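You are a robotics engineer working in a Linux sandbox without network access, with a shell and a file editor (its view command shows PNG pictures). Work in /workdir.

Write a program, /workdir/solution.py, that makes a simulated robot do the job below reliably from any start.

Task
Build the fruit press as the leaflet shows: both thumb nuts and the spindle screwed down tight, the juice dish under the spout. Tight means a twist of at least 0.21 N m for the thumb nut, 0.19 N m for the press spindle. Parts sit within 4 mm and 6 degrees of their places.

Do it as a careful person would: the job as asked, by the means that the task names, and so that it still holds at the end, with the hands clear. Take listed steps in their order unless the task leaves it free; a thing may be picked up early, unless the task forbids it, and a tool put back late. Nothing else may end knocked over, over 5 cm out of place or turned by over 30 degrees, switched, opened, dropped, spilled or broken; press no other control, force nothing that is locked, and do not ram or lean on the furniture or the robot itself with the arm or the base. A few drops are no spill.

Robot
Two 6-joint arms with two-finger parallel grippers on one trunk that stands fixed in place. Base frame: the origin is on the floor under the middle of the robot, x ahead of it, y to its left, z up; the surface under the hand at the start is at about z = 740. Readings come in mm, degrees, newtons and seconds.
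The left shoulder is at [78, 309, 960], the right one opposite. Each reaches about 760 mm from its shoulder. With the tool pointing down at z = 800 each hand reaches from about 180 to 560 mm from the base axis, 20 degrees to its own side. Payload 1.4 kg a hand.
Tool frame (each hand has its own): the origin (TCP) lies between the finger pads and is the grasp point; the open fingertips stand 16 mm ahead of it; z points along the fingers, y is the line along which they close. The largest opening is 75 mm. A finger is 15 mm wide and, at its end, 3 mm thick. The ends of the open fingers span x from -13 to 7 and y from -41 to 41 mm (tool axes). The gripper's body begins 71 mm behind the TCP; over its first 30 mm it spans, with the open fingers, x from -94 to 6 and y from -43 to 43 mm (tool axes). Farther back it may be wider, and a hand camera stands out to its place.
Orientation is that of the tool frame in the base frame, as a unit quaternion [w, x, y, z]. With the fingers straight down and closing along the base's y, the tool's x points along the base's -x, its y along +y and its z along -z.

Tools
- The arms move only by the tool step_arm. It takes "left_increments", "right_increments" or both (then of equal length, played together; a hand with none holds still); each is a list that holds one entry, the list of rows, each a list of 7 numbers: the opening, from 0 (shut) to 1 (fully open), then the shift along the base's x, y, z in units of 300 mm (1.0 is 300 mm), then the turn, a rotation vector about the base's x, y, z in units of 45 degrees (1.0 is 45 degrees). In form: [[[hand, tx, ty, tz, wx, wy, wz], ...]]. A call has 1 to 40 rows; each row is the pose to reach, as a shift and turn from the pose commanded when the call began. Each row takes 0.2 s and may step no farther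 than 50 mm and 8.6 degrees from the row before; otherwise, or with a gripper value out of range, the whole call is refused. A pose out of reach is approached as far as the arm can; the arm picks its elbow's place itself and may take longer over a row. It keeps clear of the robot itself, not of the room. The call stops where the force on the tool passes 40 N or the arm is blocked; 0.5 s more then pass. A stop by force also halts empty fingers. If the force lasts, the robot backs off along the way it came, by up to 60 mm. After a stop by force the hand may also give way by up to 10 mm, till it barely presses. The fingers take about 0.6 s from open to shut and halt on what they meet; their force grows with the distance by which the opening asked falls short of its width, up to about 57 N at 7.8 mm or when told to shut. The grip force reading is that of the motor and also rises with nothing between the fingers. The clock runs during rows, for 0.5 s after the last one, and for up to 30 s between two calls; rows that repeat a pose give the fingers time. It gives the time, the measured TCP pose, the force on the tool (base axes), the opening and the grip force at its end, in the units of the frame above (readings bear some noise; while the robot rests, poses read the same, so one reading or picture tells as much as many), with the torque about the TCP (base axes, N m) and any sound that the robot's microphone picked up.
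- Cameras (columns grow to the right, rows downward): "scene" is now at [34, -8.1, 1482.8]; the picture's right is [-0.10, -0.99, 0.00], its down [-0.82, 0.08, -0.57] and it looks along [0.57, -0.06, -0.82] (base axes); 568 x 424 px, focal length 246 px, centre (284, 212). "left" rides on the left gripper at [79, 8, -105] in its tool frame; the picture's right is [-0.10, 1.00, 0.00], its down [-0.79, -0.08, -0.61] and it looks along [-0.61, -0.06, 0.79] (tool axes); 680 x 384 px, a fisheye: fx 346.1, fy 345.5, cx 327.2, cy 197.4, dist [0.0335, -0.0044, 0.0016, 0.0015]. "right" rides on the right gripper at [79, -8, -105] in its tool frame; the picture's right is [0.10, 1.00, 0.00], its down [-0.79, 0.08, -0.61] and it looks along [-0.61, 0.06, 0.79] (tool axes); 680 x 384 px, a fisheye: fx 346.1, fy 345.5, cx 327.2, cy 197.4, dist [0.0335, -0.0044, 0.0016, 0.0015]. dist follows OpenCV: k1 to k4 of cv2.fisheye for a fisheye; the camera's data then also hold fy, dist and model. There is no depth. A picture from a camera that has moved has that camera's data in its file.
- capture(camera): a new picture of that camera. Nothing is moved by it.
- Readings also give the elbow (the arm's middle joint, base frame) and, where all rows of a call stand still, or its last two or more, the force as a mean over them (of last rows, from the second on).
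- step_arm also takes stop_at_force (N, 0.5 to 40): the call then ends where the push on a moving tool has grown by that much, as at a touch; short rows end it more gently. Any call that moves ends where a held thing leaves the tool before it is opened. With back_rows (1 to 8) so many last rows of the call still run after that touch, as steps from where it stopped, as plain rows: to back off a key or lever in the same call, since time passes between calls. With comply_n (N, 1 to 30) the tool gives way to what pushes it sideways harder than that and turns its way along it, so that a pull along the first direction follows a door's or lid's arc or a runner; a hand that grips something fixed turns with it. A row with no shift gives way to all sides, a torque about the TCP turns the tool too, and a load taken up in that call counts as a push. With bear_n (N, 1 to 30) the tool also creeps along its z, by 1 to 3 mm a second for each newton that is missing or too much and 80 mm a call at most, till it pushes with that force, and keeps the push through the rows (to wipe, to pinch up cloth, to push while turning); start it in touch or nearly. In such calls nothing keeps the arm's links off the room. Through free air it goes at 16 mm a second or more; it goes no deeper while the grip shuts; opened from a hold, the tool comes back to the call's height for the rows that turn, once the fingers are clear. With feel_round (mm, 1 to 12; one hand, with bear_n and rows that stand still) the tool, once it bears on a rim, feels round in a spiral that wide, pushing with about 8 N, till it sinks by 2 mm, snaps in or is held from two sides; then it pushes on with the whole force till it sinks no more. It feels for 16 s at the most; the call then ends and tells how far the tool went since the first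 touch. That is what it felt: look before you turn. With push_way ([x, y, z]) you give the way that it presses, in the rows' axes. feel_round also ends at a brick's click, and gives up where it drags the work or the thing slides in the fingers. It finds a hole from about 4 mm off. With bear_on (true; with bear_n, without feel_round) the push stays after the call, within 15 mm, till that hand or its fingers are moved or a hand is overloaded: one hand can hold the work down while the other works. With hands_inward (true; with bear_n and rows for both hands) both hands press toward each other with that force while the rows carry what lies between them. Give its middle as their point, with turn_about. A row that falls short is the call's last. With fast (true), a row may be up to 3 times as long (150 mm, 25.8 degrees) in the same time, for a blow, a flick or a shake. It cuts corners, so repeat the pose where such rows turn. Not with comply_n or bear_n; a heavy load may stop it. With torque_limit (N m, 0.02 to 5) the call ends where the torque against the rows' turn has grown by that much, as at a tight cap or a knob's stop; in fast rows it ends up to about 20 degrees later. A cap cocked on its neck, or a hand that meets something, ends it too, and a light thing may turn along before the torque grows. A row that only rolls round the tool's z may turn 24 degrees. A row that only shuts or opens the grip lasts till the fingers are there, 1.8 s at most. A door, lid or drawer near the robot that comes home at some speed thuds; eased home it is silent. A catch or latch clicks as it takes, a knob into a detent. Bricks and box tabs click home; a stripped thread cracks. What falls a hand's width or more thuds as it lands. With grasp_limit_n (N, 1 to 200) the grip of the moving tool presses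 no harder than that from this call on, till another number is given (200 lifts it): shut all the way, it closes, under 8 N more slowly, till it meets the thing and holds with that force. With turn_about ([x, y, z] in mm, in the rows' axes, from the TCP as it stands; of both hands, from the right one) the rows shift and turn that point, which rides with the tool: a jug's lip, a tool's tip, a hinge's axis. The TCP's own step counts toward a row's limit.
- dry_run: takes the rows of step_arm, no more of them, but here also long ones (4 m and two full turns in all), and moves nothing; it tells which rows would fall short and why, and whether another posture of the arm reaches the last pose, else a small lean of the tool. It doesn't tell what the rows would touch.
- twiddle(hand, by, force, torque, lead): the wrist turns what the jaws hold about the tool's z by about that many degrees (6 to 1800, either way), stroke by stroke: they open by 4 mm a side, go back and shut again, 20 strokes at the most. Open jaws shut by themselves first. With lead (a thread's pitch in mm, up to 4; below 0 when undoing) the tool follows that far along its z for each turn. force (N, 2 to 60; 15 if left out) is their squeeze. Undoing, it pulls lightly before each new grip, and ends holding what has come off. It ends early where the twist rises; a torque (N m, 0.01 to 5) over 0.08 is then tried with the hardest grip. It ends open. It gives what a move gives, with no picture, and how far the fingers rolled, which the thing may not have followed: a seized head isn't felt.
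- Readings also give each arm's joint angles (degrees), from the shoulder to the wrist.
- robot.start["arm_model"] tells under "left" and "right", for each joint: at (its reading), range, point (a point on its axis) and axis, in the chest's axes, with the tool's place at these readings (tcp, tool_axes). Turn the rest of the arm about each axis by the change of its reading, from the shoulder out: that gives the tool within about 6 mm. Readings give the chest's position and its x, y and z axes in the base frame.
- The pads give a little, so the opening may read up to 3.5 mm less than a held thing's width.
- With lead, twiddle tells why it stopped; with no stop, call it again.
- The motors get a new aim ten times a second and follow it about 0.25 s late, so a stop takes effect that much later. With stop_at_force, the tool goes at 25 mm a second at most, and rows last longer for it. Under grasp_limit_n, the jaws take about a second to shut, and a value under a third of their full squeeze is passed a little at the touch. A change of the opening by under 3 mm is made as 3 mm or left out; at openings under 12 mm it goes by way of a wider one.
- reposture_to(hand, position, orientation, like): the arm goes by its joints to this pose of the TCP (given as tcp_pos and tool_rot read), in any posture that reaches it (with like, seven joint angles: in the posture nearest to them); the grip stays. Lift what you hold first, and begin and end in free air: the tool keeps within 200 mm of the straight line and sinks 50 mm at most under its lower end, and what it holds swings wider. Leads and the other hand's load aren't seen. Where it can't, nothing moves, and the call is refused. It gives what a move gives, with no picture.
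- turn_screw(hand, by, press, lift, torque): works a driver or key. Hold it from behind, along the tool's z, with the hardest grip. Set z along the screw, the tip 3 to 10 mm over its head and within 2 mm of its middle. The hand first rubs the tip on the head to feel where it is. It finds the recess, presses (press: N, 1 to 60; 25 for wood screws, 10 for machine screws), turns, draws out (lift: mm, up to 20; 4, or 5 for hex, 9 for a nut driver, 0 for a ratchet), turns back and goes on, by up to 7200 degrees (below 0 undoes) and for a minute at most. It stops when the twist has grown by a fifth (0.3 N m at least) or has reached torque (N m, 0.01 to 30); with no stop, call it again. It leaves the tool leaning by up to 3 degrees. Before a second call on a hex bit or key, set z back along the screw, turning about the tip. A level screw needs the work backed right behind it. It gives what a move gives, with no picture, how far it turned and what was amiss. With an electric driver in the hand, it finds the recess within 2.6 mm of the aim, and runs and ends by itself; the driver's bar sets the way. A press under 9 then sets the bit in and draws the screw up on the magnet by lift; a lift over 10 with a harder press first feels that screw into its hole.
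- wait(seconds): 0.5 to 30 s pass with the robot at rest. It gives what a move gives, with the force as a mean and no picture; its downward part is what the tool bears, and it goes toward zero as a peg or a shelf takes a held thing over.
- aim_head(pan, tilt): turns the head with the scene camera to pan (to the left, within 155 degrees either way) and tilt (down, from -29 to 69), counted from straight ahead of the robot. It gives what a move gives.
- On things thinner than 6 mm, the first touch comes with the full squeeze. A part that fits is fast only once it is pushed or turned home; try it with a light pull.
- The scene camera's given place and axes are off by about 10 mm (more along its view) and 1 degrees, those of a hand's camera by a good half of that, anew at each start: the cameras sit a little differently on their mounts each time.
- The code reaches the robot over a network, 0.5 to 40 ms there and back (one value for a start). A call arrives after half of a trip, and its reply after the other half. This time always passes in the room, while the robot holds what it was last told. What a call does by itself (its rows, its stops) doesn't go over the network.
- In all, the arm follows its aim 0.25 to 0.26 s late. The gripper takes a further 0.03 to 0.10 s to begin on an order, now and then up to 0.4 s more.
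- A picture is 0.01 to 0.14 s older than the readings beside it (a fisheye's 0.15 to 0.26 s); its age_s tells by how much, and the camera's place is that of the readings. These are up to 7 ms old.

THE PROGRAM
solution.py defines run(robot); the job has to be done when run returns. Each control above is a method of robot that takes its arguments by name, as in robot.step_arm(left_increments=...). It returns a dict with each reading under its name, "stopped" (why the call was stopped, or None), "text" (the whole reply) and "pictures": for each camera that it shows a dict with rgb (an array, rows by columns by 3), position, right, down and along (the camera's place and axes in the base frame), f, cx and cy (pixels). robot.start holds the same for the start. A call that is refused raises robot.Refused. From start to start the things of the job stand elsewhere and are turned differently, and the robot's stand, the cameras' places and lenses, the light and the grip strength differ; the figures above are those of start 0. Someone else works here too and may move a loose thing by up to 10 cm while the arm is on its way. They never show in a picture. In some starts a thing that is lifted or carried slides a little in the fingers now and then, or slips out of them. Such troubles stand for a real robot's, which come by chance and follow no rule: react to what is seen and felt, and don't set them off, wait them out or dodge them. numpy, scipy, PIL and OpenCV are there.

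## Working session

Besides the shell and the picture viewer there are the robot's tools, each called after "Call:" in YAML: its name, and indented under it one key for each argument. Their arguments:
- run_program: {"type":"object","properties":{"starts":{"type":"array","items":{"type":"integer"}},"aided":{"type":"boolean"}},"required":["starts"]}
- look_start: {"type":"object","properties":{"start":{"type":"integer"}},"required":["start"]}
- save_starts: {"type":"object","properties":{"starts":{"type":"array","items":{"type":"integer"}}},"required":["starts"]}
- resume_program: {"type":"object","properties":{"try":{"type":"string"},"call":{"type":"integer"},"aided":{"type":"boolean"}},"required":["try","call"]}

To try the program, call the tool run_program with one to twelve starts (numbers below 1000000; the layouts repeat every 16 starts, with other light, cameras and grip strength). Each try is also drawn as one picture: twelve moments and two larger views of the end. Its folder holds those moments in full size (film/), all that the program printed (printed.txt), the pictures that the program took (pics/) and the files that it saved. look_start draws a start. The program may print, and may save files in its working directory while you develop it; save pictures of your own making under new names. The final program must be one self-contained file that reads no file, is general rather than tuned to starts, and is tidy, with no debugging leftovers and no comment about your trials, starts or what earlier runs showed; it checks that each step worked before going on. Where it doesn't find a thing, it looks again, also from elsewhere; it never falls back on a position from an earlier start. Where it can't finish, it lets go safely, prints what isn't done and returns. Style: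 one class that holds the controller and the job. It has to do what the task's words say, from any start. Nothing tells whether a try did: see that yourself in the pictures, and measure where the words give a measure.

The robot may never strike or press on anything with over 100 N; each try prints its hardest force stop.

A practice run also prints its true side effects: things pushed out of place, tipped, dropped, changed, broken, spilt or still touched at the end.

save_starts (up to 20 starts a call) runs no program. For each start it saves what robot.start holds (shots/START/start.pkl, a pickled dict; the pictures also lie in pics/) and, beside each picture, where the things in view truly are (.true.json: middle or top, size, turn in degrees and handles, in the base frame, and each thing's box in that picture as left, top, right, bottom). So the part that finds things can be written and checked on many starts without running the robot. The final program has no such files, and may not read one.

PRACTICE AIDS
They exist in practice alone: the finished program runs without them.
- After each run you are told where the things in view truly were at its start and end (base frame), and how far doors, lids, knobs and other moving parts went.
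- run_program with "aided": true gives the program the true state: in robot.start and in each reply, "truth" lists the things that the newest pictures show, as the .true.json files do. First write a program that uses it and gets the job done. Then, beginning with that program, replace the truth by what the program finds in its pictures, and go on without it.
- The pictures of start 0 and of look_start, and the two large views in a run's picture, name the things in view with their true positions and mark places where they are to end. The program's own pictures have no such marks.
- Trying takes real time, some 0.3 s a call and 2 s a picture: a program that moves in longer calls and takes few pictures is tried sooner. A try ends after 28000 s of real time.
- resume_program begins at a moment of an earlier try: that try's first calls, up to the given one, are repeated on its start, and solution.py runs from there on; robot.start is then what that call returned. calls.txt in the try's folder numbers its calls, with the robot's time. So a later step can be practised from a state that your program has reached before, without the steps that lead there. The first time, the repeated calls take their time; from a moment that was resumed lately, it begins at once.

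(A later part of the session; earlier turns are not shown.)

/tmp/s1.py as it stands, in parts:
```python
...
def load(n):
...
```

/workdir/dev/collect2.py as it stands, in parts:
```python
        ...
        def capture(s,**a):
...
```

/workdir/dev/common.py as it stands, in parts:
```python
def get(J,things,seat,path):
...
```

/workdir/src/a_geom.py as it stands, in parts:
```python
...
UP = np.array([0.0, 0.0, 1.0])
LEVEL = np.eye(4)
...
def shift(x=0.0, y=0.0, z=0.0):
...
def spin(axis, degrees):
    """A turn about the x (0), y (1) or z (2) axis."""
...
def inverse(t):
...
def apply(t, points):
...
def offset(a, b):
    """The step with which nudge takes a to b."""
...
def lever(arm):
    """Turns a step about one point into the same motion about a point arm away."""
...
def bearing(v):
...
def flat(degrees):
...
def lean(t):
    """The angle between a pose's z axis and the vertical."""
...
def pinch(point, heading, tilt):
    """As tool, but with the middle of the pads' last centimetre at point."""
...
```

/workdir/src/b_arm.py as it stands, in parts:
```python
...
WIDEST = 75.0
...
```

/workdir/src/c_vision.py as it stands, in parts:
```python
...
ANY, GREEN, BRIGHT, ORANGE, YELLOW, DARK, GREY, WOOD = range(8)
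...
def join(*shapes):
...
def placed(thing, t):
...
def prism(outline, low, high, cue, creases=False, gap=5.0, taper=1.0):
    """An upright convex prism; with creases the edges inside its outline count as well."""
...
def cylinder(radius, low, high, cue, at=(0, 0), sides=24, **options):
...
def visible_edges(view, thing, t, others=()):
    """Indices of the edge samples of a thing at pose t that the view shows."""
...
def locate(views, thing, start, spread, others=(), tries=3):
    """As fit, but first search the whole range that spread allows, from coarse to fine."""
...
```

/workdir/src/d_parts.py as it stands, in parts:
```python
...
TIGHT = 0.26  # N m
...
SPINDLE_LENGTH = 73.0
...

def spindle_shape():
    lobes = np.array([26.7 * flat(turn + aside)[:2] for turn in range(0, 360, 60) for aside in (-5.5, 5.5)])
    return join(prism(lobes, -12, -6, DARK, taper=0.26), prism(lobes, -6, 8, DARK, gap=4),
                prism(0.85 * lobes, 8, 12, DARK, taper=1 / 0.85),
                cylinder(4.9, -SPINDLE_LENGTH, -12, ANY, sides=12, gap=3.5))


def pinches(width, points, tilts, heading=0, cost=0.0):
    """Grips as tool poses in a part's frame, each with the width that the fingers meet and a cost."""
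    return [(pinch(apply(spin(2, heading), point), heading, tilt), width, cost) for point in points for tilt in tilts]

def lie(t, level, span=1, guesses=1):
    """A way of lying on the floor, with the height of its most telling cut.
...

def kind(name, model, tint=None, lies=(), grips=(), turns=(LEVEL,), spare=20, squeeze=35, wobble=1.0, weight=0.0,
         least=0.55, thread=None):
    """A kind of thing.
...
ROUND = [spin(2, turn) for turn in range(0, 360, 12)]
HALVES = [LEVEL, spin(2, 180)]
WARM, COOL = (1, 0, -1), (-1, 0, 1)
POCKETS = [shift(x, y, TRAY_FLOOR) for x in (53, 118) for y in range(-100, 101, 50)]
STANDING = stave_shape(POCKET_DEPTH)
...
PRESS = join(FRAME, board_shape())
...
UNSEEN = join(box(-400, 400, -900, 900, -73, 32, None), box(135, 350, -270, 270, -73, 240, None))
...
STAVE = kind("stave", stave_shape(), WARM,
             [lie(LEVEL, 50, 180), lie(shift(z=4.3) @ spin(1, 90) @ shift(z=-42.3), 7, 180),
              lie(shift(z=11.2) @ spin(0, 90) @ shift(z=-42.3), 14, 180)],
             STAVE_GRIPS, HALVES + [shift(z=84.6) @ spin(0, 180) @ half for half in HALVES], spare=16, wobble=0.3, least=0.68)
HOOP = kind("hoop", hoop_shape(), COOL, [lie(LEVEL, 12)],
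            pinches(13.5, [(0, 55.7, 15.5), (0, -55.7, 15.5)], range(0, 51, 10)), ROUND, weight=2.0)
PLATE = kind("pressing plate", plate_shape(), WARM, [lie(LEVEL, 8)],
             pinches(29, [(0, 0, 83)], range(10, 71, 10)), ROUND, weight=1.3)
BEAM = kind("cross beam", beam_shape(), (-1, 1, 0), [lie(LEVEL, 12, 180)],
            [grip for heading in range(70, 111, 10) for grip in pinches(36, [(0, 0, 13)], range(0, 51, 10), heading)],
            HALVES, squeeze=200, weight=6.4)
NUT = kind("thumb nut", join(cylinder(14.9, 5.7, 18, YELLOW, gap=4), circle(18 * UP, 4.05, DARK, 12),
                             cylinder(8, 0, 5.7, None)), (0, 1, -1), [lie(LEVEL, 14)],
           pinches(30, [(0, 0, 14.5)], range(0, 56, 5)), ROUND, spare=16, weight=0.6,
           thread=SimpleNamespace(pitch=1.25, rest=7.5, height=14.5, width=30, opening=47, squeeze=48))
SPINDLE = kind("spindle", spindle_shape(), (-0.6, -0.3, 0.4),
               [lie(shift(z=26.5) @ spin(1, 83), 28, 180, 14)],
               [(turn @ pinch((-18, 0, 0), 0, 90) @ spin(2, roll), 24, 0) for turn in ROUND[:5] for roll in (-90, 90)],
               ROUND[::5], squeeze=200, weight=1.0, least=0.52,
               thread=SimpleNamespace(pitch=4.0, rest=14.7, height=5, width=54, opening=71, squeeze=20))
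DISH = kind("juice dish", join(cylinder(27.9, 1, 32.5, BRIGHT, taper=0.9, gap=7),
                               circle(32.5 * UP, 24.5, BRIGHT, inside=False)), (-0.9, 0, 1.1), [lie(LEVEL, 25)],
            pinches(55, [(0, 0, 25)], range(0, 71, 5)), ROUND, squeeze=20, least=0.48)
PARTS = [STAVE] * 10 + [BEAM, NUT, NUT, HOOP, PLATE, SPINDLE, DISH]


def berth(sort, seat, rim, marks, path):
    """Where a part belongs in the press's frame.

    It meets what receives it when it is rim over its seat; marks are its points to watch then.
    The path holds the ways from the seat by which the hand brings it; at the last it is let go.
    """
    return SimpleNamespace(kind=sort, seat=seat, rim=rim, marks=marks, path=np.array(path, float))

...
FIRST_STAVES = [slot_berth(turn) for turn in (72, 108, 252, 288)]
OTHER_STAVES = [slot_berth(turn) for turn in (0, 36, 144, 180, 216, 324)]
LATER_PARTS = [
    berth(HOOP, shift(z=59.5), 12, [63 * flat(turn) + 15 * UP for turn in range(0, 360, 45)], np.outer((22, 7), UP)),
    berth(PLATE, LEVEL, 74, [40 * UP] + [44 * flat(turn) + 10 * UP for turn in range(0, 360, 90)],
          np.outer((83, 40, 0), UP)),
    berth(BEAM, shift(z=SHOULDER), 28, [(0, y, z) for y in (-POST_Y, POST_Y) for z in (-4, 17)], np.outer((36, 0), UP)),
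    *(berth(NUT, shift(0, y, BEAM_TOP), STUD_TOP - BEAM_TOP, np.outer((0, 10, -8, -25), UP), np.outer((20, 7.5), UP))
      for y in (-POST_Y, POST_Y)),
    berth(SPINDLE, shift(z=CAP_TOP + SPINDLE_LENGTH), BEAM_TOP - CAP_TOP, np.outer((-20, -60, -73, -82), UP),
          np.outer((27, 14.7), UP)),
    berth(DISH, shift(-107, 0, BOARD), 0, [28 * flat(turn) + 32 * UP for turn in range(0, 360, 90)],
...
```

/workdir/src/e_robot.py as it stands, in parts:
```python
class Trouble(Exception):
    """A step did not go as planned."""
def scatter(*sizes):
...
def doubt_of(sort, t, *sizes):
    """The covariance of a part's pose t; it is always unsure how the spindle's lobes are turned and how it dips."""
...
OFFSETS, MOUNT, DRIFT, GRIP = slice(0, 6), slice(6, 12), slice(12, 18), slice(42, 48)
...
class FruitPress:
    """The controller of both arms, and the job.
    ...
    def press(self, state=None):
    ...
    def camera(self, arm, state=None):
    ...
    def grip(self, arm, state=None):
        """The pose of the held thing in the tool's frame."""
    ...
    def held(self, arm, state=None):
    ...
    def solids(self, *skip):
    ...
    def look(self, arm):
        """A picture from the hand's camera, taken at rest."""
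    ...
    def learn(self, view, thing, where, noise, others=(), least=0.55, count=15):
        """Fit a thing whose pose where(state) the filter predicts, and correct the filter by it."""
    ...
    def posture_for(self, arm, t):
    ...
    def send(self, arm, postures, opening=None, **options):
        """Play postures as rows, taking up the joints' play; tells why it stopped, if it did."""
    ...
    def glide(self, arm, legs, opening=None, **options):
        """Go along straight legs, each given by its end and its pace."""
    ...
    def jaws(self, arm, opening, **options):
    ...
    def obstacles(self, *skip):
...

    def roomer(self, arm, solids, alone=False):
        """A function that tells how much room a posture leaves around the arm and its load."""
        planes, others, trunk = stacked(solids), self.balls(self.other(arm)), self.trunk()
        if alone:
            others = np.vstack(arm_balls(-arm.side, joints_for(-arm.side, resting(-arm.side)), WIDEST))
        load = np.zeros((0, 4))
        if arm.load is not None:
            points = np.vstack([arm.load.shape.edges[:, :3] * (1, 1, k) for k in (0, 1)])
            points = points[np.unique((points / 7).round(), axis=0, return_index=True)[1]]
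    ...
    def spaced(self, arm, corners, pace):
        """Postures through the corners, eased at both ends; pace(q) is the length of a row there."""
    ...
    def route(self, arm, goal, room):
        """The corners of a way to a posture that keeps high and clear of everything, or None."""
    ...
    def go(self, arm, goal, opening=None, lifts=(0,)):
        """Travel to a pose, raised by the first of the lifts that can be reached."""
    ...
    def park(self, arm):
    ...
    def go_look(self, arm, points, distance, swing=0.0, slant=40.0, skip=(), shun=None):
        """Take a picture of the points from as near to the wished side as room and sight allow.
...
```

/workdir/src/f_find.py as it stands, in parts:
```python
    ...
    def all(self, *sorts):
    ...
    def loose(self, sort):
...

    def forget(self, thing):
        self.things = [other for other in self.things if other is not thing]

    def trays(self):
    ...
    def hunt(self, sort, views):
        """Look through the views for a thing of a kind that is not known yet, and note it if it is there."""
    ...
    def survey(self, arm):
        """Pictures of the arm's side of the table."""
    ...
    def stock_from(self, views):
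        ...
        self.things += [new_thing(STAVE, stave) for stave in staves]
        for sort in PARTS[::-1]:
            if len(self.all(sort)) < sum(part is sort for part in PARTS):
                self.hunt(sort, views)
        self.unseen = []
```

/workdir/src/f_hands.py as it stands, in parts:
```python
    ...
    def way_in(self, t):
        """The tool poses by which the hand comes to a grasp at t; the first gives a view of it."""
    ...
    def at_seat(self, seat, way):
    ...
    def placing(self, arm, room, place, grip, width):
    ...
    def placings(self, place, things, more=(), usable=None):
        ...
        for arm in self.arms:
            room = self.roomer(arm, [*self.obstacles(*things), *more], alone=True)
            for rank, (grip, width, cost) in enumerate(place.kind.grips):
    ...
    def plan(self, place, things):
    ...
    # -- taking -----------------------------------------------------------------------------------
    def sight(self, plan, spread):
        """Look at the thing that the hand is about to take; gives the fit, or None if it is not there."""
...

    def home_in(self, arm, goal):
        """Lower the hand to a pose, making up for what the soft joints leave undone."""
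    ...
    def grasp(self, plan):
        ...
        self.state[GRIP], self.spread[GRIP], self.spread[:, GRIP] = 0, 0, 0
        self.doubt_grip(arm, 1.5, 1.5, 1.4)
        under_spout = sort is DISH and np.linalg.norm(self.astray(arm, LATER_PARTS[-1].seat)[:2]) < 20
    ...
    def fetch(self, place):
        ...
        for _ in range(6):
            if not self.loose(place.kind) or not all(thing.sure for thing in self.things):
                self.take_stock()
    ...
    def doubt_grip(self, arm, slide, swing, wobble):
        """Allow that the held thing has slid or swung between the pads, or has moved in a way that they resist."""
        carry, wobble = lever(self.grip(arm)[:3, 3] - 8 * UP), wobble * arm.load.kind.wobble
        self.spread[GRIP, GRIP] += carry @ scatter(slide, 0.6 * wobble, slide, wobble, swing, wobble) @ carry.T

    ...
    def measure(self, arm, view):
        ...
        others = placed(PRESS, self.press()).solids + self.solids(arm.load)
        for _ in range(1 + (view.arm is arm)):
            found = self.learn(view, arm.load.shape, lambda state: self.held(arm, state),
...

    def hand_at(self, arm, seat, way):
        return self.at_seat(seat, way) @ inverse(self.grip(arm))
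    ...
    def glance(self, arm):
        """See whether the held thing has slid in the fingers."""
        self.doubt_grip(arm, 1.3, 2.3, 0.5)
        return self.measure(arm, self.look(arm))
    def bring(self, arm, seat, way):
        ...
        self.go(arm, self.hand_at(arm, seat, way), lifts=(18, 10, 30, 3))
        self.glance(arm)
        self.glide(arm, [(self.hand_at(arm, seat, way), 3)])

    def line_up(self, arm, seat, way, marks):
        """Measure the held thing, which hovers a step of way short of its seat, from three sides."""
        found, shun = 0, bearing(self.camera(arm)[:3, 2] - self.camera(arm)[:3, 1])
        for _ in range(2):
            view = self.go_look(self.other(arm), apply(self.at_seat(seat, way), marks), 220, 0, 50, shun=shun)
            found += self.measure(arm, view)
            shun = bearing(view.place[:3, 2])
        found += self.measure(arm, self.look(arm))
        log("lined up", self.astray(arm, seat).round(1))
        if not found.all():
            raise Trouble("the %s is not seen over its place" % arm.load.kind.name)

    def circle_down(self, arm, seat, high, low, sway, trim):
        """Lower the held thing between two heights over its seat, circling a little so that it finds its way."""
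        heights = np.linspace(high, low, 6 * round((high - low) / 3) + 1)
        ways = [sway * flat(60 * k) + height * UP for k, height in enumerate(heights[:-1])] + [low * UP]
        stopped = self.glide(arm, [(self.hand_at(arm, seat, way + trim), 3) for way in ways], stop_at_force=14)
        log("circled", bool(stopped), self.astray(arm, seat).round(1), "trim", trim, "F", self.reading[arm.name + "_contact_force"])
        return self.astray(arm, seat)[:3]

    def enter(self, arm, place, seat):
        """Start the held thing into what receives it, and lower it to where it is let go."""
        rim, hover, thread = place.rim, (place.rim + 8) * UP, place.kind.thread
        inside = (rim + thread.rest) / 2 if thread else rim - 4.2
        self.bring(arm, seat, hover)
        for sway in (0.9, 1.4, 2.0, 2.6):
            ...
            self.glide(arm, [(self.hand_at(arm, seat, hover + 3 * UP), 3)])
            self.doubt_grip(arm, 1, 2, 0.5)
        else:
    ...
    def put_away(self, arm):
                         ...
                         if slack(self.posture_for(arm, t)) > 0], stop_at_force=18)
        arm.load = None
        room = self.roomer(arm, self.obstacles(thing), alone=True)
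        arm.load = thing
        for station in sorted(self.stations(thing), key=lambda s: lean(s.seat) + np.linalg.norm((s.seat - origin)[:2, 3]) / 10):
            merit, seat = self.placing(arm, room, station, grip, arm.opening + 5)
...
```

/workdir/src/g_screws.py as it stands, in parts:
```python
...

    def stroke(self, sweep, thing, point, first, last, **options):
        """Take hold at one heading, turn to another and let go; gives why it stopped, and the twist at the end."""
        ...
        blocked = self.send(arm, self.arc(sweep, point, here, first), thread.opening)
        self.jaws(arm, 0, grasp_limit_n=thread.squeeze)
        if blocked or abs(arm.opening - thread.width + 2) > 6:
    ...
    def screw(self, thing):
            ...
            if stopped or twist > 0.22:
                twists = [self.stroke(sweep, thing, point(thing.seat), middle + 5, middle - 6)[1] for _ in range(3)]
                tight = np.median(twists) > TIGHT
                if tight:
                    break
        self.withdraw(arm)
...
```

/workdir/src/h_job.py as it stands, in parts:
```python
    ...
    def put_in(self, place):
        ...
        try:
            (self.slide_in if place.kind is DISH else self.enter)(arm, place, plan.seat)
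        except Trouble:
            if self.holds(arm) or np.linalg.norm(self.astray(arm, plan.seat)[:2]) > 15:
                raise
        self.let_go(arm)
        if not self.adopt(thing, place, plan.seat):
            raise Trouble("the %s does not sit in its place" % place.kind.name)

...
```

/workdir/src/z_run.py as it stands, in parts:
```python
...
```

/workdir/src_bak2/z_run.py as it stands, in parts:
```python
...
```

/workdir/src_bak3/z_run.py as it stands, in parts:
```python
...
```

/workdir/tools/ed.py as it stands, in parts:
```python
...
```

```bash
cd /workdir && cat > /tmp/e2.py <<'E'
exec(open('tools/ed.py').read())
between(D,'def spindle_shape():','def pinches(','''def spindle_shape():
    lobe = np.array([r * flat(turn)[:2] for r, turn in ((23, -30), (26.7, -5.5), (26.7, 5.5), (23, 30))])
    bar = np.vstack([lobe, -lobe])
    bar = join(prism(bar, -12, -6, DARK, taper=0.26), prism(bar, -6, 8.5, DARK, gap=4),
               prism(0.83 * bar, 8.5, 12, DARK, taper=1 / 0.83))
    return join(*(placed(bar, spin(2, turn)) for turn in (0, 60, 120)),
                cylinder(5.4, -SPINDLE_LENGTH, -12, ANY, sides=12, gap=3.5))


''')
sub(D,'spare=20, squeeze=35, wobble=1.0,','spare=20, squeeze=35, wobble=1.4,')
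sub(D,'spare=16, wobble=0.3,','spare=16, wobble=0.4,')
sub(D,'''            pinches(13.5, [(0, 55.7, 15.5), (0, -55.7, 15.5)], range(0, 51, 10)), ROUND, weight=2.0)''',
'''            [(shift(0, 55.7 * side, 15.5) @ spin(0, 4 * side) @ pinch((0, 0, 0), 0, tilt), 13.5, 0)
             for side in (-1, 1) for tilt in range(-30, 51, 10)], ROUND, weight=2.0)''')
sub(D,'pinches(29, [(0, 0, 83)], range(10, 71, 10))','pinches(29, [(0, 0, 83)], range(-30, 71, 10))')
sub(D,'pinches(36, [(0, 0, 13)], range(0, 51, 10), heading)','pinches(36, [(0, 0, 13)], range(-20, 51, 10), heading)')
sub(D,'pinches(30, [(0, 0, 14.5)], range(0, 56, 5))','pinches(30, [(0, 0, 14.5)], [-30, -20, -10, *range(0, 56, 5)])')
sub(D,'pinches(55, [(0, 0, 25)], range(0, 71, 5))','pinches(55, [(0, 0, 25)], [-30, -20, -10, *range(0, 71, 5)])')
sub(D,'''               [lie(shift(z=26.5) @ spin(1, 83), 28, 180, 14)],
               [(turn @ pinch((-18, 0, 0), 0, 90) @ spin(2, roll), 24, 0) for turn in ROUND[:5] for roll in (-90, 90)],
               ROUND[::5], squeeze=200, weight=1.0, least=0.52,''','''               [lie(shift(z=26.5) @ spin(1, 86), 28, 180, 14), lie(shift(z=12) @ FLIP, 14, 60)],
               [(turn @ pinch((-17, 0, 0), 0, 90) @ spin(2, roll), 24, 0) for turn in ROUND[:5] for roll in (-90, 90)]
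               + [(turn @ FLIP @ pinch((0, 0, 27), 0, tilt), 10.5, 0) for turn in ROUND[:5:2] for tilt in (45, 55, 62)],
               ROUND[::5], squeeze=200, wobble=6, weight=1.0, least=0.55,''')
sub(D,'HALVES = [LEVEL, spin(2, 180)]\n','HALVES = [LEVEL, spin(2, 180)]\nFLIP = spin(0, 180)\n')
sub(D,'shift(z=84.6) @ spin(0, 180) @ half','shift(z=84.6) @ FLIP @ half')
sub(D,'def berth(sort, seat, rim, marks, path):','def berth(sort, seat, rim, marks, path, depth=4.2):')
sub(D,'''    It meets what receives it when it is rim over its seat; marks are its points to watch then.
''','''    It meets what receives it when it is rim over its seat, and is in when it has gone depth
    farther; marks are its points to watch then.
''')
sub(D,'marks=marks, path=np.array(path, float))','marks=marks, path=np.array(path, float), depth=depth)')
sub(D,'for turn in range(0, 360, 45)], np.outer((22, 7), UP)),','for turn in range(0, 360, 45)], np.outer((25, 7), UP), 2.2),')
sub(D,'np.outer((20, 7.5), UP))','np.outer((20, 7.5), UP), 2.2)')
sub(D,'np.outer((27, 14.7), UP))','np.outer((27, 14.7), UP), 2.0)')
# hands
sub(H,'self.doubt_grip(arm, 1.5, 1.5, 1.4)','self.doubt_grip(arm, 1.5, 1.5, sort.wobble)')
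sub(H,'''        carry, wobble = lever(self.grip(arm)[:3, 3] - 8 * UP), wobble * arm.load.kind.wobble
        self.spread[GRIP, GRIP] += carry @ scatter(slide, 0.6 * wobble, slide, wobble, swing, wobble) @ carry.T''',
'''        carry, wobble = lever(self.grip(arm)[:3, 3] - 8 * UP), min(wobble, arm.load.kind.wobble)
        self.spread[GRIP, GRIP] += carry @ scatter(slide, min(0.6 * wobble, 1), slide, wobble, swing, wobble) @ carry.T''')
between(H,'''        for _ in range(1 + (view.arm is arm)):''','    def hand_at(','''        noise, spread = scatter(.15, .15, .4, .15, .15, .3), self.spread
        found = self.learn(view, arm.load.shape, lambda state: self.held(arm, state), noise, others, 0.5)
        log(" see", view.arm.name[0], press, *s1, found, self.last_fit.share, self.last_fit.count, "grip", self.state[GRIP].round(1), "sd", doubt(self, arm).round(1))
        if not found and (view.arm is arm or len(visible_edges(view, arm.load.shape, self.held(arm), others)) > 40):
            self.spread = spread.copy()
            self.doubt_grip(arm, 4, 8, 6)
            found = self.learn(view, arm.load.shape, lambda state: self.held(arm, state), noise, others, 0.6)
            log(" wide", found, self.last_fit.share, self.last_fit.count, "grip", self.state[GRIP].round(1))
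            self.spread = self.spread if found or view.arm is arm else spread
        keep(self, view, "hover", arm.load)
        return np.array([press, found], int)

''')
sub(H,'self.doubt_grip(arm, 1.3, 2.3, 0.5)','self.doubt_grip(arm, 1.3, 2.3, min(0.4 * arm.load.kind.wobble, 0.6))')
between(H,'    def line_up(','    def circle_down(','''    def line_up(self, arm, seat, way, marks):
        """Measure the held thing, which hovers a step of way short of its seat, from three sides."""
        for _ in range(3):
            found, shun = 0, bearing(self.camera(arm)[:3, 2] - self.camera(arm)[:3, 1])
            for _ in range(2):
                view = self.go_look(self.other(arm), apply(self.at_seat(seat, way), marks), 220, 0, 50, shun=shun)
                found += self.measure(arm, view)
                shun = bearing(view.place[:3, 2])
            aside, found = found[1], found + self.measure(arm, self.look(arm))
            log("lined up", self.astray(arm, seat).round(1))
            if not found.all() or (arm.load.kind is SPINDLE and not aside):
                break
            if (np.abs(self.astray(arm, seat) - np.append(way, (0, 0, 0))) < (7, 7, 9, 4, 4, 10)).all():
                return
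            self.park(self.other(arm))
            self.bring(arm, seat, way)
        raise Trouble("the %s is not seen over its place" % arm.load.kind.name)

''')
sub(H,'''        rim, hover, thread = place.rim, (place.rim + 8) * UP, place.kind.thread
        inside = (rim + thread.rest) / 2 if thread else rim - 4.2
''','''        rim, hover, inside = place.rim, (place.rim + 8) * UP, place.rim - place.depth
''')
sub(H,'''            self.glance(arm)
            log("entered"''','''            self.glance(arm)
            if place.kind.thread:
                self.measure(arm, self.look(self.other(arm)))
            log("entered"''')
sub(H,'''self.doubt_grip(arm, 1, 2, 0.5)''','''self.doubt_grip(arm, 1, 2, 0.3)''')
between(H,'    def sight(self','    def home_in(','''    def presence(self, view, thing, spread):
        """The fit of a thing near where it is thought to be, with the number of its edge samples that are in sight."""
        model = STANDING if thing.kind is STAVE and lean(thing.pose) < 30 else thing.shape
        others = placed(PRESS, self.press()).solids + self.solids(thing)
        return locate([view], model, thing.pose, spread, others), len(visible_edges(view, model, thing.pose, others))

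    def sight(self, plan, view, spread):
        """Correct the pose of the thing that the hand is about to take; gives the covariance that is left."""
        thing = plan.thing
        for wider in (1, 4):
            found, shown = self.presence(view, thing, wider * spread)
            log("sight", thing.kind.name, found.share, found.count, offset(thing.pose, found.pose)); keep(self, view, "pre", SimpleNamespace(kind=thing.kind, pose=found.pose, seat=None))
            if found.share > min(thing.kind.least - 0.05, 0.5) and found.count >= 10:
                roll = spin(2, bearing((inverse(thing.pose) @ found.pose)[:, 0]) * (thing.kind is SPINDLE))
                thing.pose, plan.grip, plan.seat = found.pose, inverse(roll) @ plan.grip, plan.seat @ roll
                return found.spread
            if shown < 25:
                return spread
        thing.sure = False
        raise Trouble("the %s is not where it was" % thing.kind.name)

    def approach(self, plan):
        """Bring the open hand over a thing, looking at it on the way; tells whether all lies as the plan supposed."""
        arm, thing, sort = plan.arm, plan.thing, plan.thing.kind
        thing.pose = thing.pose @ plan.turn
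        before = thing.pose @ plan.grip
        self.park(self.other(arm))
        self.go(arm, self.way_in(before)[0], min(plan.width + sort.spare, WIDEST))
        view = self.look(arm)
        spread = self.sight(plan, view, doubt_of(sort, thing.pose, 3.5, 3.5, 2, 1, 1, 2.5))
        for other in [t for t in self.things if t is not thing and t.seat is None and t.kind.grips]:
            if np.linalg.norm((other.pose - thing.pose)[:3, 3]) < 200:
                found, shown = self.presence(view, other, doubt_of(other.kind, other.pose, 4, 4, 2, 1, 1, 2))
                other.sure = shown < 45 or found.share > 0.27
                if shown >= 45 and found.share < .45: log("neighbour", other.kind.name, found.share, shown)
        if (np.abs(offset(before, thing.pose @ plan.grip)) > (8, 8, 8, 12, 12, 12)).any() or not self.all_sure():
            return False
        thing.sure, before = False, thing.pose @ plan.grip
        if self.glide(arm, list(zip(self.way_in(before)[1:3], (6, 4))), stop_at_force=18):
            raise Trouble("the hand met something on its way to the %s" % sort.name)
        self.sight(plan, self.look(arm), 2 * spread + scatter(1, 1, 1, .3, .3, .5))
        thing.sure = (np.abs(offset(before, thing.pose @ plan.grip)) > (5, 5, 5, 9, 9, 9)).any()
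        return not thing.sure

''')
sub(H,'not all(thing.sure for thing in self.things)','not self.all_sure()')
sub(F,'    def forget(self, thing):\n        self.things = [other for other in self.things if other is not thing]\n','    def all_sure(self):\n        return all(thing.sure for thing in self.things)\n')
sub(F,'''        for sort in PARTS[::-1]:
            if len(self.all(sort)) < sum(part is sort for part in PARTS):
                self.hunt(sort, views)
''','''        for sort, count in PARTS:
            while len(self.all(sort)) < count and self.hunt(sort, views):
                pass
''')
sub(D,'PARTS = [STAVE] * 10 + [BEAM, NUT, NUT, HOOP, PLATE, SPINDLE, DISH]','PARTS = [(DISH, 1), (SPINDLE, 1), (PLATE, 1), (HOOP, 1), (NUT, 2), (BEAM, 1), (STAVE, 10)]')
sub(Jb,'''        try:
            (self.slide_in if place.kind is DISH else self.enter)(arm, place, plan.seat)
        except Trouble:
            if self.holds(arm) or np.linalg.norm(self.astray(arm, plan.seat)[:2]) > 15:
                raise
        self.let_go(arm)
        if not self.adopt(thing, place, plan.seat):''','''        self.glance(arm)
        room = self.roomer(arm, self.obstacles(), alone=True, laden=False)
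        merit, seat = self.placing(arm, room, place, inverse(self.grip(arm)), plan.width)
        seat = seat if merit > 0 and place.kind is not STAVE else plan.seat
        try:
            (self.slide_in if place.kind is DISH else self.enter)(arm, place, seat)
        except Trouble:
            if self.holds(arm) or np.linalg.norm(self.astray(arm, seat)[:2]) > 15:
                raise
        self.let_go(arm)
        if not self.adopt(thing, place, seat):''')
sub(E,'def roomer(self, arm, solids, alone=False):\n        """A function that tells how much room a posture leaves around the arm and its load."""',
'def roomer(self, arm, solids, alone=False):\n        """A function that tells how much room a posture leaves around the arm and its load.\n\n        With alone, the load is left out and the other arm is taken to be parked.\n        """')
sub(E,'        if arm.load is not None:\n            points = np.vstack','        if arm.load is not None and not alone:\n            points = np.vstack')
sub(Jb,', alone=True, laden=False)',', alone=True)')
sub(H,'''        arm.load = None
        room = self.roomer(arm, self.obstacles(thing), alone=True)
        arm.load = thing
''','''        room = self.roomer(arm, self.obstacles(), alone=True)
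''')
# screws
sub(G,'def stroke(self, sweep, thing, point, first, last, **options):','def stroke(self, sweep, thing, point, first, last, hard=False, **options):')
sub(G,'grasp_limit_n=thread.squeeze)','grasp_limit_n=thread.squeeze * (1.4 if hard else 1))')
sub(G,'''                twists = [self.stroke(sweep, thing, point(thing.seat), middle + 5, middle - 6)[1] for _ in range(3)]
                tight = np.median(twists) > TIGHT
                if tight:
''','''                for hard, half in ((False, 5.5), (True, 8)):
                    twist = np.median([self.stroke(sweep, thing, point(thing.seat), middle + half, middle - half, hard)[1]
                                       for _ in range(3)])
                    if twist > 1.6 * TIGHT:
                        break
                tight = twist > TIGHT
                if tight:
''')
E
python /tmp/e2.py && grep -n "forget\|PARTS" src/*.py | grep -v LATER_PARTS; cat > dev/drop.py <<'E'
@guarded
def run(robot):
    J=FruitPress(Counter(robot));J.persist(J.find_press);J.persist(J.take_stock);check(J,'stock')
    rng=np.random.default_rng(int(J.state[0]*100))
    def labels(tag):
        T={}
        for a in J.arms: J.park(a)
        T=J.robot.capture(camera='scene').get('truth');T=(T['things'] if isinstance(T,dict) else T) or []
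        pickle.dump(T,open('truth_%s.pkl'%tag,'wb'))
    labels('a')
    for place in [LATER_PARTS[k] for k in (6,5,3,4,1,0,2)]+[FIRST_STAVES[0],OTHER_STAVES[0],FIRST_STAVES[2],OTHER_STAVES[3]]:
        try:
            things=J.loose(place.kind);plan=J.plan(place,things)
            if not plan: log('no plan',place.kind.name);continue
            log('==',place.kind.name,plan.arm.name,180-lean(plan.grip),*plan.merits)
            for t in J.things: t.sure=True
            J.all_sure=lambda:True
            if not J.approach(plan) and not J.approach(J.plan(place,things)): continue
            J.grasp(plan);arm=plan.arm;J.glance(arm)
            room=functools.partial(J.roomer(arm,J.obstacles()),opening=arm.opening)
            goal=J.posture_for(arm,J.hand_at(arm,plan.seat,place.path[0]+16*UP));way=J.spaced(arm,J.route(arm,goal,room),lambda q:np.clip(1.3*room(q),8,30))
            k=max(1,int(len(way)*rng.uniform(.1,.85)));J.send(arm,way[:k]);log('DROP',place.kind.name,J.held(arm)[:3,3],k,len(way))
            J.jaws(arm,arm.opening+14);arm.burden=0.;t,arm.load=arm.load,None;J.things=[x for x in J.things if x is not t];J.robot.wait(seconds=1)
        except (Trouble,TypeError,AttributeError) as e:
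            log('TROUBLE',e)
            for arm in J.arms:
                if arm.load is not None or arm.asked==0: J.jaws(arm,60);arm.burden=0.;arm.load=None
            J.things=[x for x in J.things if x is not plan.thing]
    SHOTS.clear();labels('b');J.unseen=placed(UNSEEN,shift(*J.state[:3])).solids
    J.survey(J.right);J.survey(J.left);check(J,'end');labels('c')
E
python tools/mk.py dev/drop.py
```

```text
src/d_parts.py:173:PARTS = [(DISH, 1), (SPINDLE, 1), (PLATE, 1), (HOOP, 1), (NUT, 2), (BEAM, 1), (STAVE, 10)]
src/f_find.py:182:        for sort, count in PARTS:
2069 lines
```

Call:
run_program:
  starts: [32,33,34,35,37,38]
  aided: true

```text
start 32: the program ran to its end; ended at 407 s after 240 calls; force stops 0; side effects: press beam was dropped, not set down; press nut2 was dropped, not set down; press nut1 was dropped, not set down; press hoop was dropped, not set down; press spindle was dropped, not set down; press plate was dropped, not set down; picture: runs/041_start32/film.png
truly, at the start (base frame, mm): press base middle [480.0, -47.0, 836.0], turned -89.0 degrees; beech stave middle [580.0, 358.0, 787.0], turned -87.0 degrees; beech stave middle [583.0, 308.0, 787.0], turned -87.0 degrees; beech stave middle [585.0, 258.0, 787.0], turned -87.0 degrees; beech stave middle [587.0, 208.0, 787.0], turned -87.0 degrees; beech stave middle [590.0, 158.0, 787.0], turned -87.0 degrees; beech stave middle [515.0, 355.0, 787.0], turned -87.0 degrees; beech stave middle [518.0, 305.0, 787.0], turned -87.0 degrees; beech stave middle [520.0, 255.0, 787.0], turned -87.0 degrees; beech stave middle [522.0, 205.0, 787.0], turned -87.0 degrees; beech stave middle [525.0, 155.0, 787.0], turned -87.0 degrees; steel hoop middle [403.0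, 200.0, 752.0], turned -87.0 degrees; pressing plate middle [538.0, -270.0, 789.0], turned -90.0 degrees; cross beam middle [343.0, -340.0, 753.0], turned -90.0 degrees; juice dish middle [408.0, 438.0, 756.0], turned -65.0 degrees; thumb nut middle [300.0, -164.0, 749.0], turned 96.0 degrees
truly, at the end (base frame, mm): press base middle [480.0, -47.0, 836.0], turned -89.0 degrees; beech stave middle [544.0, 332.0, 756.0], turned 7.0 degrees; beech stave middle [583.0, 309.0, 787.0], turned -87.0 degrees; beech stave middle [605.0, 206.0, 756.0], turned 7.0 degrees; beech stave middle [587.0, 208.0, 787.0], turned -87.0 degrees; beech stave middle [590.0, 159.0, 787.0], turned -87.0 degrees; beech stave middle [515.0, 355.0, 787.0], turned -87.0 degrees; beech stave middle [518.0, 305.0, 787.0], turned -87.0 degrees; beech stave middle [531.0, 220.0, 788.0], turned -56.0 degrees; beech stave middle [518.0, 204.0, 788.0], turned -87.0 degrees; beech stave middle [515.0, -37.0, 857.0], turned -32.0 degrees; steel hoop middle [496.0, -56.0, 820.0], turned -52.0 degrees; pressing plate middle [566.0, -287.0, 794.0], turned -100.0 degrees; cross beam middle [452.0, -223.0, 760.0], turned -60.0 degrees; juice dish middle [457.0, 268.0, 761.0], turned 168.0 degrees; thumb nut middle [353.0, -139.0, 749.0], turned 100.0 degrees

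start 33: the program ran to its end; ended at 370 s after 202 calls; force stops 0; side effects: press hoop was dropped, not set down; press plate was dropped, not set down; press nut1 was dropped, not set down; press beam was dropped, not set down; press nut2 was dropped, not set down; picture: runs/041_start33/film.png
truly, at the start (base frame, mm): press base middle [487.0, -35.0, 836.0], turned -94.0 degrees; beech stave middle [573.0, 357.0, 787.0], turned -89.0 degrees; beech stave middle [573.0, 307.0, 787.0], turned -89.0 degrees; beech stave middle [574.0, 257.0, 787.0], turned -89.0 degrees; beech stave middle [575.0, 207.0, 787.0], turned -89.0 degrees; beech stave middle [575.0, 157.0, 787.0], turned -89.0 degrees; beech stave middle [508.0, 357.0, 787.0], turned -89.0 degrees; beech stave middle [508.0, 307.0, 787.0], turned -89.0 degrees; beech stave middle [509.0, 257.0, 787.0], turned -89.0 degrees; beech stave middle [510.0, 207.0, 787.0], turned -89.0 degrees; beech stave middle [510.0, 157.0, 787.0], turned -89.0 degrees; steel hoop middle [390.0, 206.0, 752.0], turned -89.0 degrees; pressing plate middle [538.0, -270.0, 789.0], turned -90.0 degrees; cross beam middle [343.0, -340.0, 753.0], turned -90.0 degrees; juice dish middle [409.0, 362.0, 761.0], turned 60.0 degrees; thumb nut middle [442.0, -240.0, 754.0], turned -23.0 degrees
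truly, at the end (base frame, mm): press base middle [485.0, -34.0, 836.0], turned -95.0 degrees; beech stave middle [632.0, 283.0, 752.0], turned -148.0 degrees; beech stave middle [574.0, 308.0, 787.0], turned -89.0 degrees; beech stave middle [574.0, 257.0, 787.0], turned -89.0 degrees; beech stave middle [574.0, 207.0, 787.0], turned -89.0 degrees; beech stave middle [616.0, -65.0, 744.0], turned -2.0 degrees; beech stave middle [508.0, 357.0, 787.0], turned -89.0 degrees; beech stave middle [508.0, 307.0, 787.0], turned -89.0 degrees; beech stave middle [509.0, 257.0, 787.0], turned -89.0 degrees; beech stave middle [536.0, 162.0, 762.0], turned -51.0 degrees; beech stave middle [622.0, 8.0, 754.0], turned 48.0 degrees; steel hoop middle [424.0, 110.0, 761.0], turned -61.0 degrees; pressing plate middle [632.0, -181.0, 769.0], turned -160.0 degrees; cross beam middle [438.0, -296.0, 758.0], turned -87.0 degrees; juice dish middle [442.0, 318.0, 761.0], turned 60.0 degrees; thumb nut middle [540.0, -215.0, 760.0], turned 178.0 degrees

start 34: the program ran to its end; ended at 404 s after 228 calls; force stops 0; side effects: press plate was dropped, not set down; press dish was dropped, not set down; press nut2 was dropped, not set down; press nut1 was dropped, not set down; press hoop was dropped, not set down; press beam was dropped, not set down; picture: runs/041_start34/film.png
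truly, at the start (base frame, mm): press base middle [507.0, 20.0, 836.0], turned -92.0 degrees; beech stave middle [576.0, 418.0, 787.0], turned -90.0 degrees; beech stave middle [576.0, 368.0, 787.0], turned -90.0 degrees; beech stave middle [576.0, 318.0, 787.0], turned -90.0 degrees; beech stave middle [576.0, 268.0, 787.0], turned -90.0 degrees; beech stave middle [576.0, 218.0, 787.0], turned -90.0 degrees; beech stave middle [511.0, 418.0, 787.0], turned -90.0 degrees; beech stave middle [511.0, 368.0, 787.0], turned -90.0 degrees; beech stave middle [511.0, 318.0, 787.0], turned -90.0 degrees; beech stave middle [511.0, 268.0, 787.0], turned -90.0 degrees; beech stave middle [511.0, 218.0, 787.0], turned -90.0 degrees; steel hoop middle [391.0, 268.0, 752.0], turned -90.0 degrees; pressing plate middle [538.0, -220.0, 789.0], turned -90.0 degrees; cross beam middle [343.0, -290.0, 753.0], turned -90.0 degrees; juice dish middle [374.0, 419.0, 761.0], turned -144.0 degrees; thumb nut middle [416.0, -169.0, 754.0], turned -87.0 degrees
truly, at the end (base frame, mm):

start 35: the program ran to its end; ended at 401 s after 205 calls; force stops 0; side effects: press spindle was dropped, not set down; press nut2 was dropped, not set down; press dish was dropped, not set down; press hoop was dropped, not set down; press beam was dropped, not set down; picture: runs/041_start35/film.png
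truly, at the start (base frame, mm): press base middle [420.0, -39.0, 836.0], turned -97.0 degrees; beech stave middle [518.0, 360.0, 787.0], turned -90.0 degrees; beech stave middle [518.0, 310.0, 787.0], turned -90.0 degrees; beech stave middle [518.0, 260.0, 787.0], turned -90.0 degrees; beech stave middle [518.0, 210.0, 787.0], turned -90.0 degrees; beech stave middle [518.0, 160.0, 787.0], turned -90.0 degrees; beech stave middle [453.0, 360.0, 787.0], turned -90.0 degrees; beech stave middle [453.0, 310.0, 787.0], turned -90.0 degrees; beech stave middle [453.0, 260.0, 787.0], turned -90.0 degrees; beech stave middle [453.0, 210.0, 787.0], turned -90.0 degrees; beech stave middle [453.0, 160.0, 787.0], turned -90.0 degrees; steel hoop middle [350.0, 202.0, 752.0], turned -157.0 degrees; pressing plate middle [507.0, -274.0, 789.0], turned -90.0 degrees; cross beam middle [312.0, -346.0, 753.0], turned -90.0 degrees; juice dish middle [287.0, 345.0, 761.0], turned -169.0 degrees; thumb nut middle [406.0, -234.0, 754.0], turned 23.0 degrees
truly, at the end (base frame, mm): press base middle [420.0, -39.0, 836.0], turned -97.0 degrees; beech stave middle [518.0, 360.0, 787.0], turned -90.0 degrees; beech stave middle [586.0, -35.0, 744.0], turned -169.0 degrees; beech stave middle [518.0, 260.0, 787.0], turned -90.0 degrees; beech stave middle [518.0, 210.0, 787.0], turned -90.0 degrees; beech stave middle [518.0, 160.0, 787.0], turned -90.0 degrees; beech stave middle [453.0, 360.0, 787.0], turned -90.0 degrees; beech stave middle [453.0, 310.0, 787.0], turned -90.0 degrees; beech stave middle [303.0, 104.0, 759.0], turned 37.0 degrees; beech stave middle [430.0, -54.0, 818.0], turned 14.0 degrees; beech stave middle [491.0, 84.0, 763.0], turned -144.0 degrees; steel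 hoop middle [475.0, 61.0, 784.0], turned 162.0 degrees; pressing plate middle [514.0, -281.0, 789.0], turned -88.0 degrees; cross beam middle [317.0, -316.0, 757.0], turned -85.0 degrees; juice dish middle [375.0, 300.0, 761.0], turned 55.0 degrees; thumb nut middle [359.0, -298.0, 754.0], turned 23.0 degrees

start 37: the program ran to its end; ended at 412 s after 226 calls; force stops 0; side effects: press spindle was dropped, not set down; press nut2 was dropped, not set down; press beam was dropped, not set down; press plate was dropped, not set down; press hoop was dropped, not set down; picture: runs/041_start37/film.png
truly, at the start (base frame, mm): press base middle [439.0, -93.0, 836.0], turned 179.0 degrees; beech stave middle [516.0, 310.0, 787.0], turned -89.0 degrees; beech stave middle [517.0, 260.0, 787.0], turned -89.0 degrees; beech stave middle [518.0, 210.0, 787.0], turned -89.0 degrees; beech stave middle [519.0, 160.0, 787.0], turned -89.0 degrees; beech stave middle [520.0, 110.0, 787.0], turned -89.0 degrees; beech stave middle [451.0, 309.0, 787.0], turned -89.0 degrees; beech stave middle [452.0, 259.0, 787.0], turned -89.0 degrees; beech stave middle [453.0, 209.0, 787.0], turned -89.0 degrees; beech stave middle [454.0, 159.0, 787.0], turned -89.0 degrees; beech stave middle [455.0, 109.0, 787.0], turned -89.0 degrees; steel hoop middle [334.0, 157.0, 752.0], turned -89.0 degrees; pressing plate middle [488.0, -320.0, 789.0], turned -90.0 degrees; cross beam middle [293.0, -390.0, 753.0], turned -90.0 degrees; juice dish middle [309.0, 274.0, 761.0], turned -161.0 degrees; thumb nut middle [229.0, -444.0, 749.0], turned -55.0 degrees
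truly, at the end (base frame, mm): press base middle [439.0, -93.0, 836.0], turned 179.0 degrees; beech stave middle [516.0, 310.0, 787.0], turned -89.0 degrees; beech stave middle [517.0, 260.0, 787.0], turned -89.0 degrees; beech stave middle [518.0, 210.0, 787.0], turned -89.0 degrees; beech stave middle [480.0, -140.0, 825.0], turned 165.0 degrees; beech stave middle [519.0, 110.0, 788.0], turned -89.0 degrees; beech stave middle [451.0, 309.0, 787.0], turned -89.0 degrees; beech stave middle [492.0, 154.0, 749.0], turned 179.0 degrees; beech stave middle [430.0, -48.0, 759.0], turned -93.0 degrees; beech stave middle [535.0, -182.0, 765.0], turned 169.0 degrees; beech stave middle [455.0, 109.0, 787.0], turned -89.0 degrees; steel hoop middle [443.0, 28.0, 762.0], turned -91.0 degrees; pressing plate middle [493.0, -297.0, 789.0], turned -114.0 degrees; cross beam middle [306.0, -378.0, 757.0], turned -58.0 degrees; juice dish middle [450.0, 12.0, 771.0], turned -111.0 degrees; thumb nut middle [229.0, -444.0, 749.0], turned -55.0 degrees

start 38: the program ran to its end; ended at 397 s after 215 calls; force stops 0; side effects: press nut1 was dropped, not set down; press nut2 was dropped, not set down; press hoop was dropped, not set down; press beam was dropped, not set down; press dish was dropped, not set down; picture: runs/041_start38/film.png
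truly, at the start (base frame, mm): press base middle [499.0, -8.0, 836.0], turned -6.0 degrees; beech stave middle [576.0, 420.0, 787.0], turned -89.0 degrees; beech stave middle [577.0, 370.0, 787.0], turned -89.0 degrees; beech stave middle [578.0, 320.0, 787.0], turned -89.0 degrees; beech stave middle [579.0, 270.0, 787.0], turned -89.0 degrees; beech stave middle [581.0, 220.0, 787.0], turned -89.0 degrees; beech stave middle [511.0, 419.0, 787.0], turned -89.0 degrees; beech stave middle [512.0, 369.0, 787.0], turned -89.0 degrees; beech stave middle [513.0, 319.0, 787.0], turned -89.0 degrees; beech stave middle [514.0, 269.0, 787.0], turned -89.0 degrees; beech stave middle [516.0, 219.0, 787.0], turned -89.0 degrees; steel hoop middle [384.0, 250.0, 752.0], turned -34.0 degrees; pressing plate middle [533.0, -231.0, 789.0], turned 42.0 degrees; cross beam middle [343.0, -290.0, 753.0], turned -90.0 degrees; juice dish middle [347.0, 426.0, 761.0], turned 78.0 degrees; thumb nut middle [282.0, -307.0, 749.0], turned 111.0 degrees
truly, at the end (base frame, mm): press base middle [499.0, -8.0, 836.0], turned -6.0 degrees; beech stave middle [552.0, 334.0, 749.0], turned 7.0 degrees; beech stave middle [577.0, 370.0, 787.0], turned -89.0 degrees; beech stave middle [554.0, 171.0, 756.0], turned -172.0 degrees; beech stave middle [603.0, 165.0, 761.0], turned -59.0 degrees; beech stave middle [712.0, 356.0, 744.0], turned -55.0 degrees; beech stave middle [511.0, 419.0, 787.0], turned -89.0 degrees; beech stave middle [512.0, 369.0, 787.0], turned -89.0 degrees; beech stave middle [513.0, 319.0, 787.0], turned -89.0 degrees; beech stave middle [515.0, 269.0, 787.0], turned -89.0 degrees; beech stave middle [464.0, 240.0, 749.0], turned -138.0 degrees; steel hoop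 middle [569.0, 179.0, 762.0], turned 76.0 degrees; pressing plate middle [531.0, -1.0, 859.0], turned 56.0 degrees; cross beam middle [420.0, -178.0, 759.0], turned -62.0 degrees; juice dish middle [469.0, 318.0, 761.0], turned 33.0 degrees; thumb nut middle [455.0, -137.0, 752.0], turned -79.0 degrees
```

```bash
cd /workdir
grep -h "TROUBLE\|no plan\|no way\|neighbour\|wide\|Traceback\|Error" runs/041_*/out.txt | cut -c1-110 | sort | uniq -c | sort -rn | head -20; python - <<'E'
import pickle,cv2,numpy as np
rows=[]
for s in (32,33,34,35,37,38):
    S=pickle.load(open(f'/workdir/runs/041_start{s}/shots.pkl','rb'))
    rows.append(np.hstack([S[k]['rgb'][::-1,::-1,::-1][110:,70:610] for k in (6,2)]))
im=np.vstack([np.hstack(rows[i:i+2]) for i in (0,2,4)]);cv2.imwrite('/workdir/view/a.png',cv2.resize(im,None,fx=.85,fy=.85,interpolation=cv2.INTER_AREA))
E
```

```text
      1 no plan thumb nut
      1 neighbour pressing plate 0.28 101
      1 TROUBLE the thumb nut is not where it was
      1 TROUBLE the stave is not where it was
      1 TROUBLE the juice dish is not where it was
      1 TROUBLE the fingers missed the spindle
```

View /workdir/view/a.png

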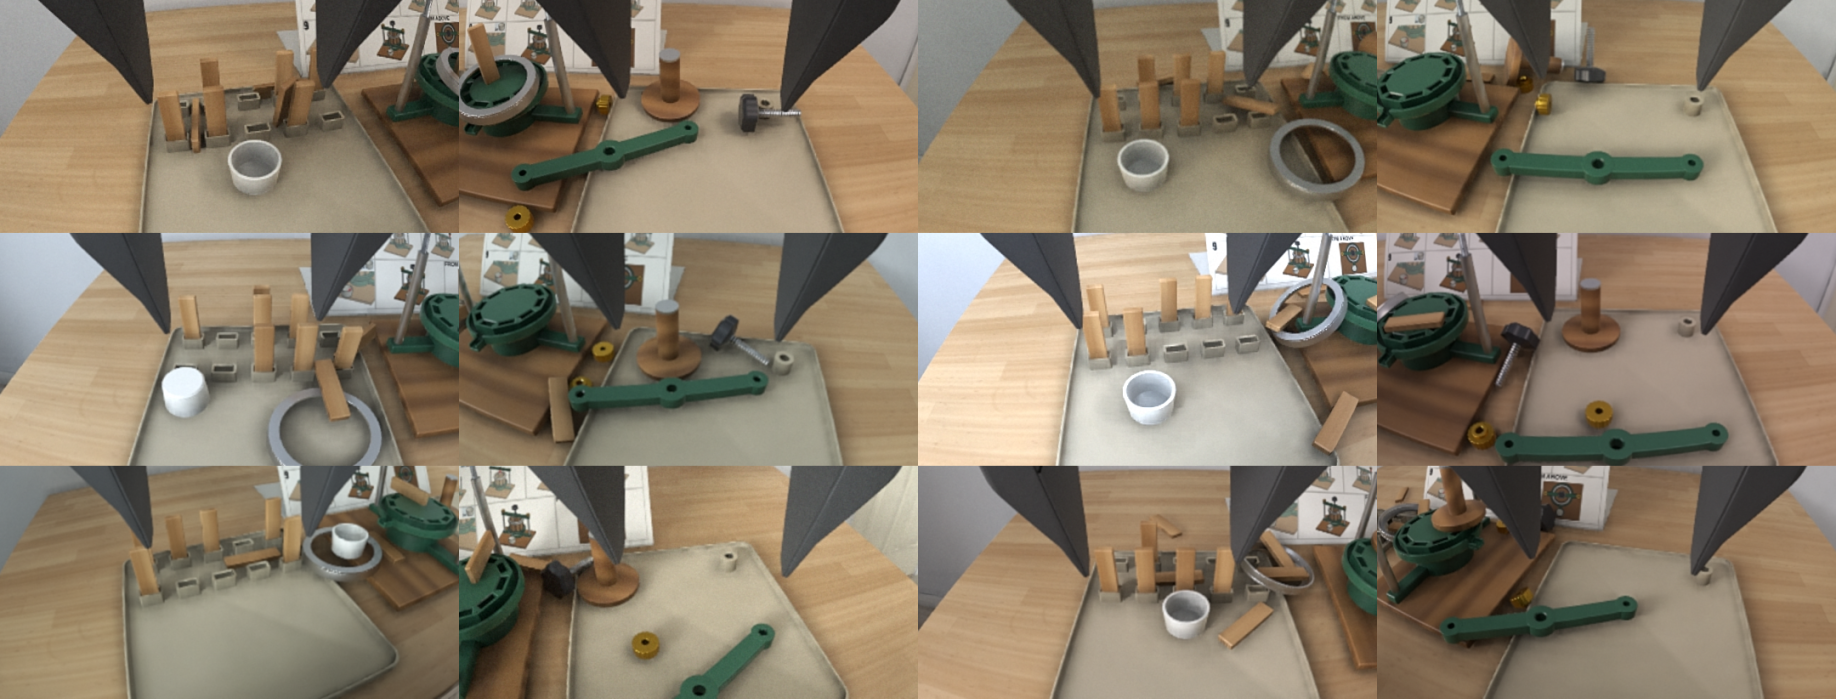

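```bash
cd /workdir && grep -H "left the tool" runs/04[01]_*/out.txt runs/039*/out.txt | cut -c1-140; for s in 32 33 34 35 37 38; do grep -B4 "TROUBLE\|no plan" runs/041_start$s/out.txt | grep -v "^ see\|heard\|DROP\|home" | cut -c1-110 | sed "s/^/$s /"; done; grep "^==\|DROP\|grasp" runs/041_start34/out.txt | cut -c1-90 | head -12
```

```text
runs/040_start34/out.txt:   [113 step_arm stopped=stopped in row 17 (left hand): the held thing left the tool; the commanded pose is now the
runs/039_start37/out.txt:   [245 step_arm stopped=stopped in row 1 (left hand): the held thing left the tool; the commanded pose is now the 
runs/039_start37/out.txt:   [341 step_arm stopped=stopped in row 12 (left hand): the held thing left the tool; the commanded pose is now the
33 CHECK stock call 46 t 69.40
33 == juice dish left 30.00 7 7
33 sight juice dish 0.23 11 [ 7.77  1.29  1.43 -0.06  0.3  -0.  ] #8
33 sight juice dish 0.23 11 [10.51  1.64 -0.26 -0.07  0.37 -0.01] #9
33 TROUBLE the juice dish is not where it was
34 sight spindle 0.74 73 [ 2.83  0.42 -2.58  0.1  -3.91 -1.79] #14
34 sight spindle 0.76 73 [-0.42 -1.31  0.72 -0.53  1.7   0.22] #15
34 grasp [ 0.4  0.3 -0.2 -0.1  0.3  0.1] w 19.10
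34 TROUBLE the fingers missed the spindle
35 == thumb nut right 35.00 3.95 7
35 sight thumb nut 0.07 3 [-3.18  2.46  0.44 -0.06 -0.06  0.01] #17
35 sight thumb nut 0.24 10 [-5.48 15.11  6.35 -0.32 -0.28  0.05] #18
35 TROUBLE the thumb nut is not where it was
37 grasp [ 0.9  0.2 -0.6 -0.   0.2 -0.1] w 29.10
37 no plan thumb nut
38 == stave left 20.00 7 7
38 sight stave 0.04 3 [ 0.07 -2.57  0.    0.3   0.01 -0.07] #32
38 sight stave 0.28 16 [12.92 10.66  4.46 -1.98  1.47  0.03] #33
38 TROUBLE the stave is not where it was
== juice dish left 30.00 7 7
grasp [ 0.8  0.1 -1.5 -0.1  0.1  0.2] w 55.00
DROP juice dish [384.3  327.7  939.54] 17 40
== spindle right 90.00 7 7
grasp [ 0.4  0.3 -0.2 -0.1  0.3  0.1] w 19.10
== thumb nut right 25.00 4.83 6.72
grasp [ 0.  -0.3 -0.2  0.2  0.2 -0. ] w 28.50
DROP thumb nut [ 531.79 -136.18  945.09] 12 16
== thumb nut right 50.00 4.39 6.48
grasp [-1.5 -1.5 -1.4  0.  -0.1 -0.1] w 28.90
DROP thumb nut [ 420.11 -157.15  891.93] 3 17
== pressing plate right 40.00 7 7
```

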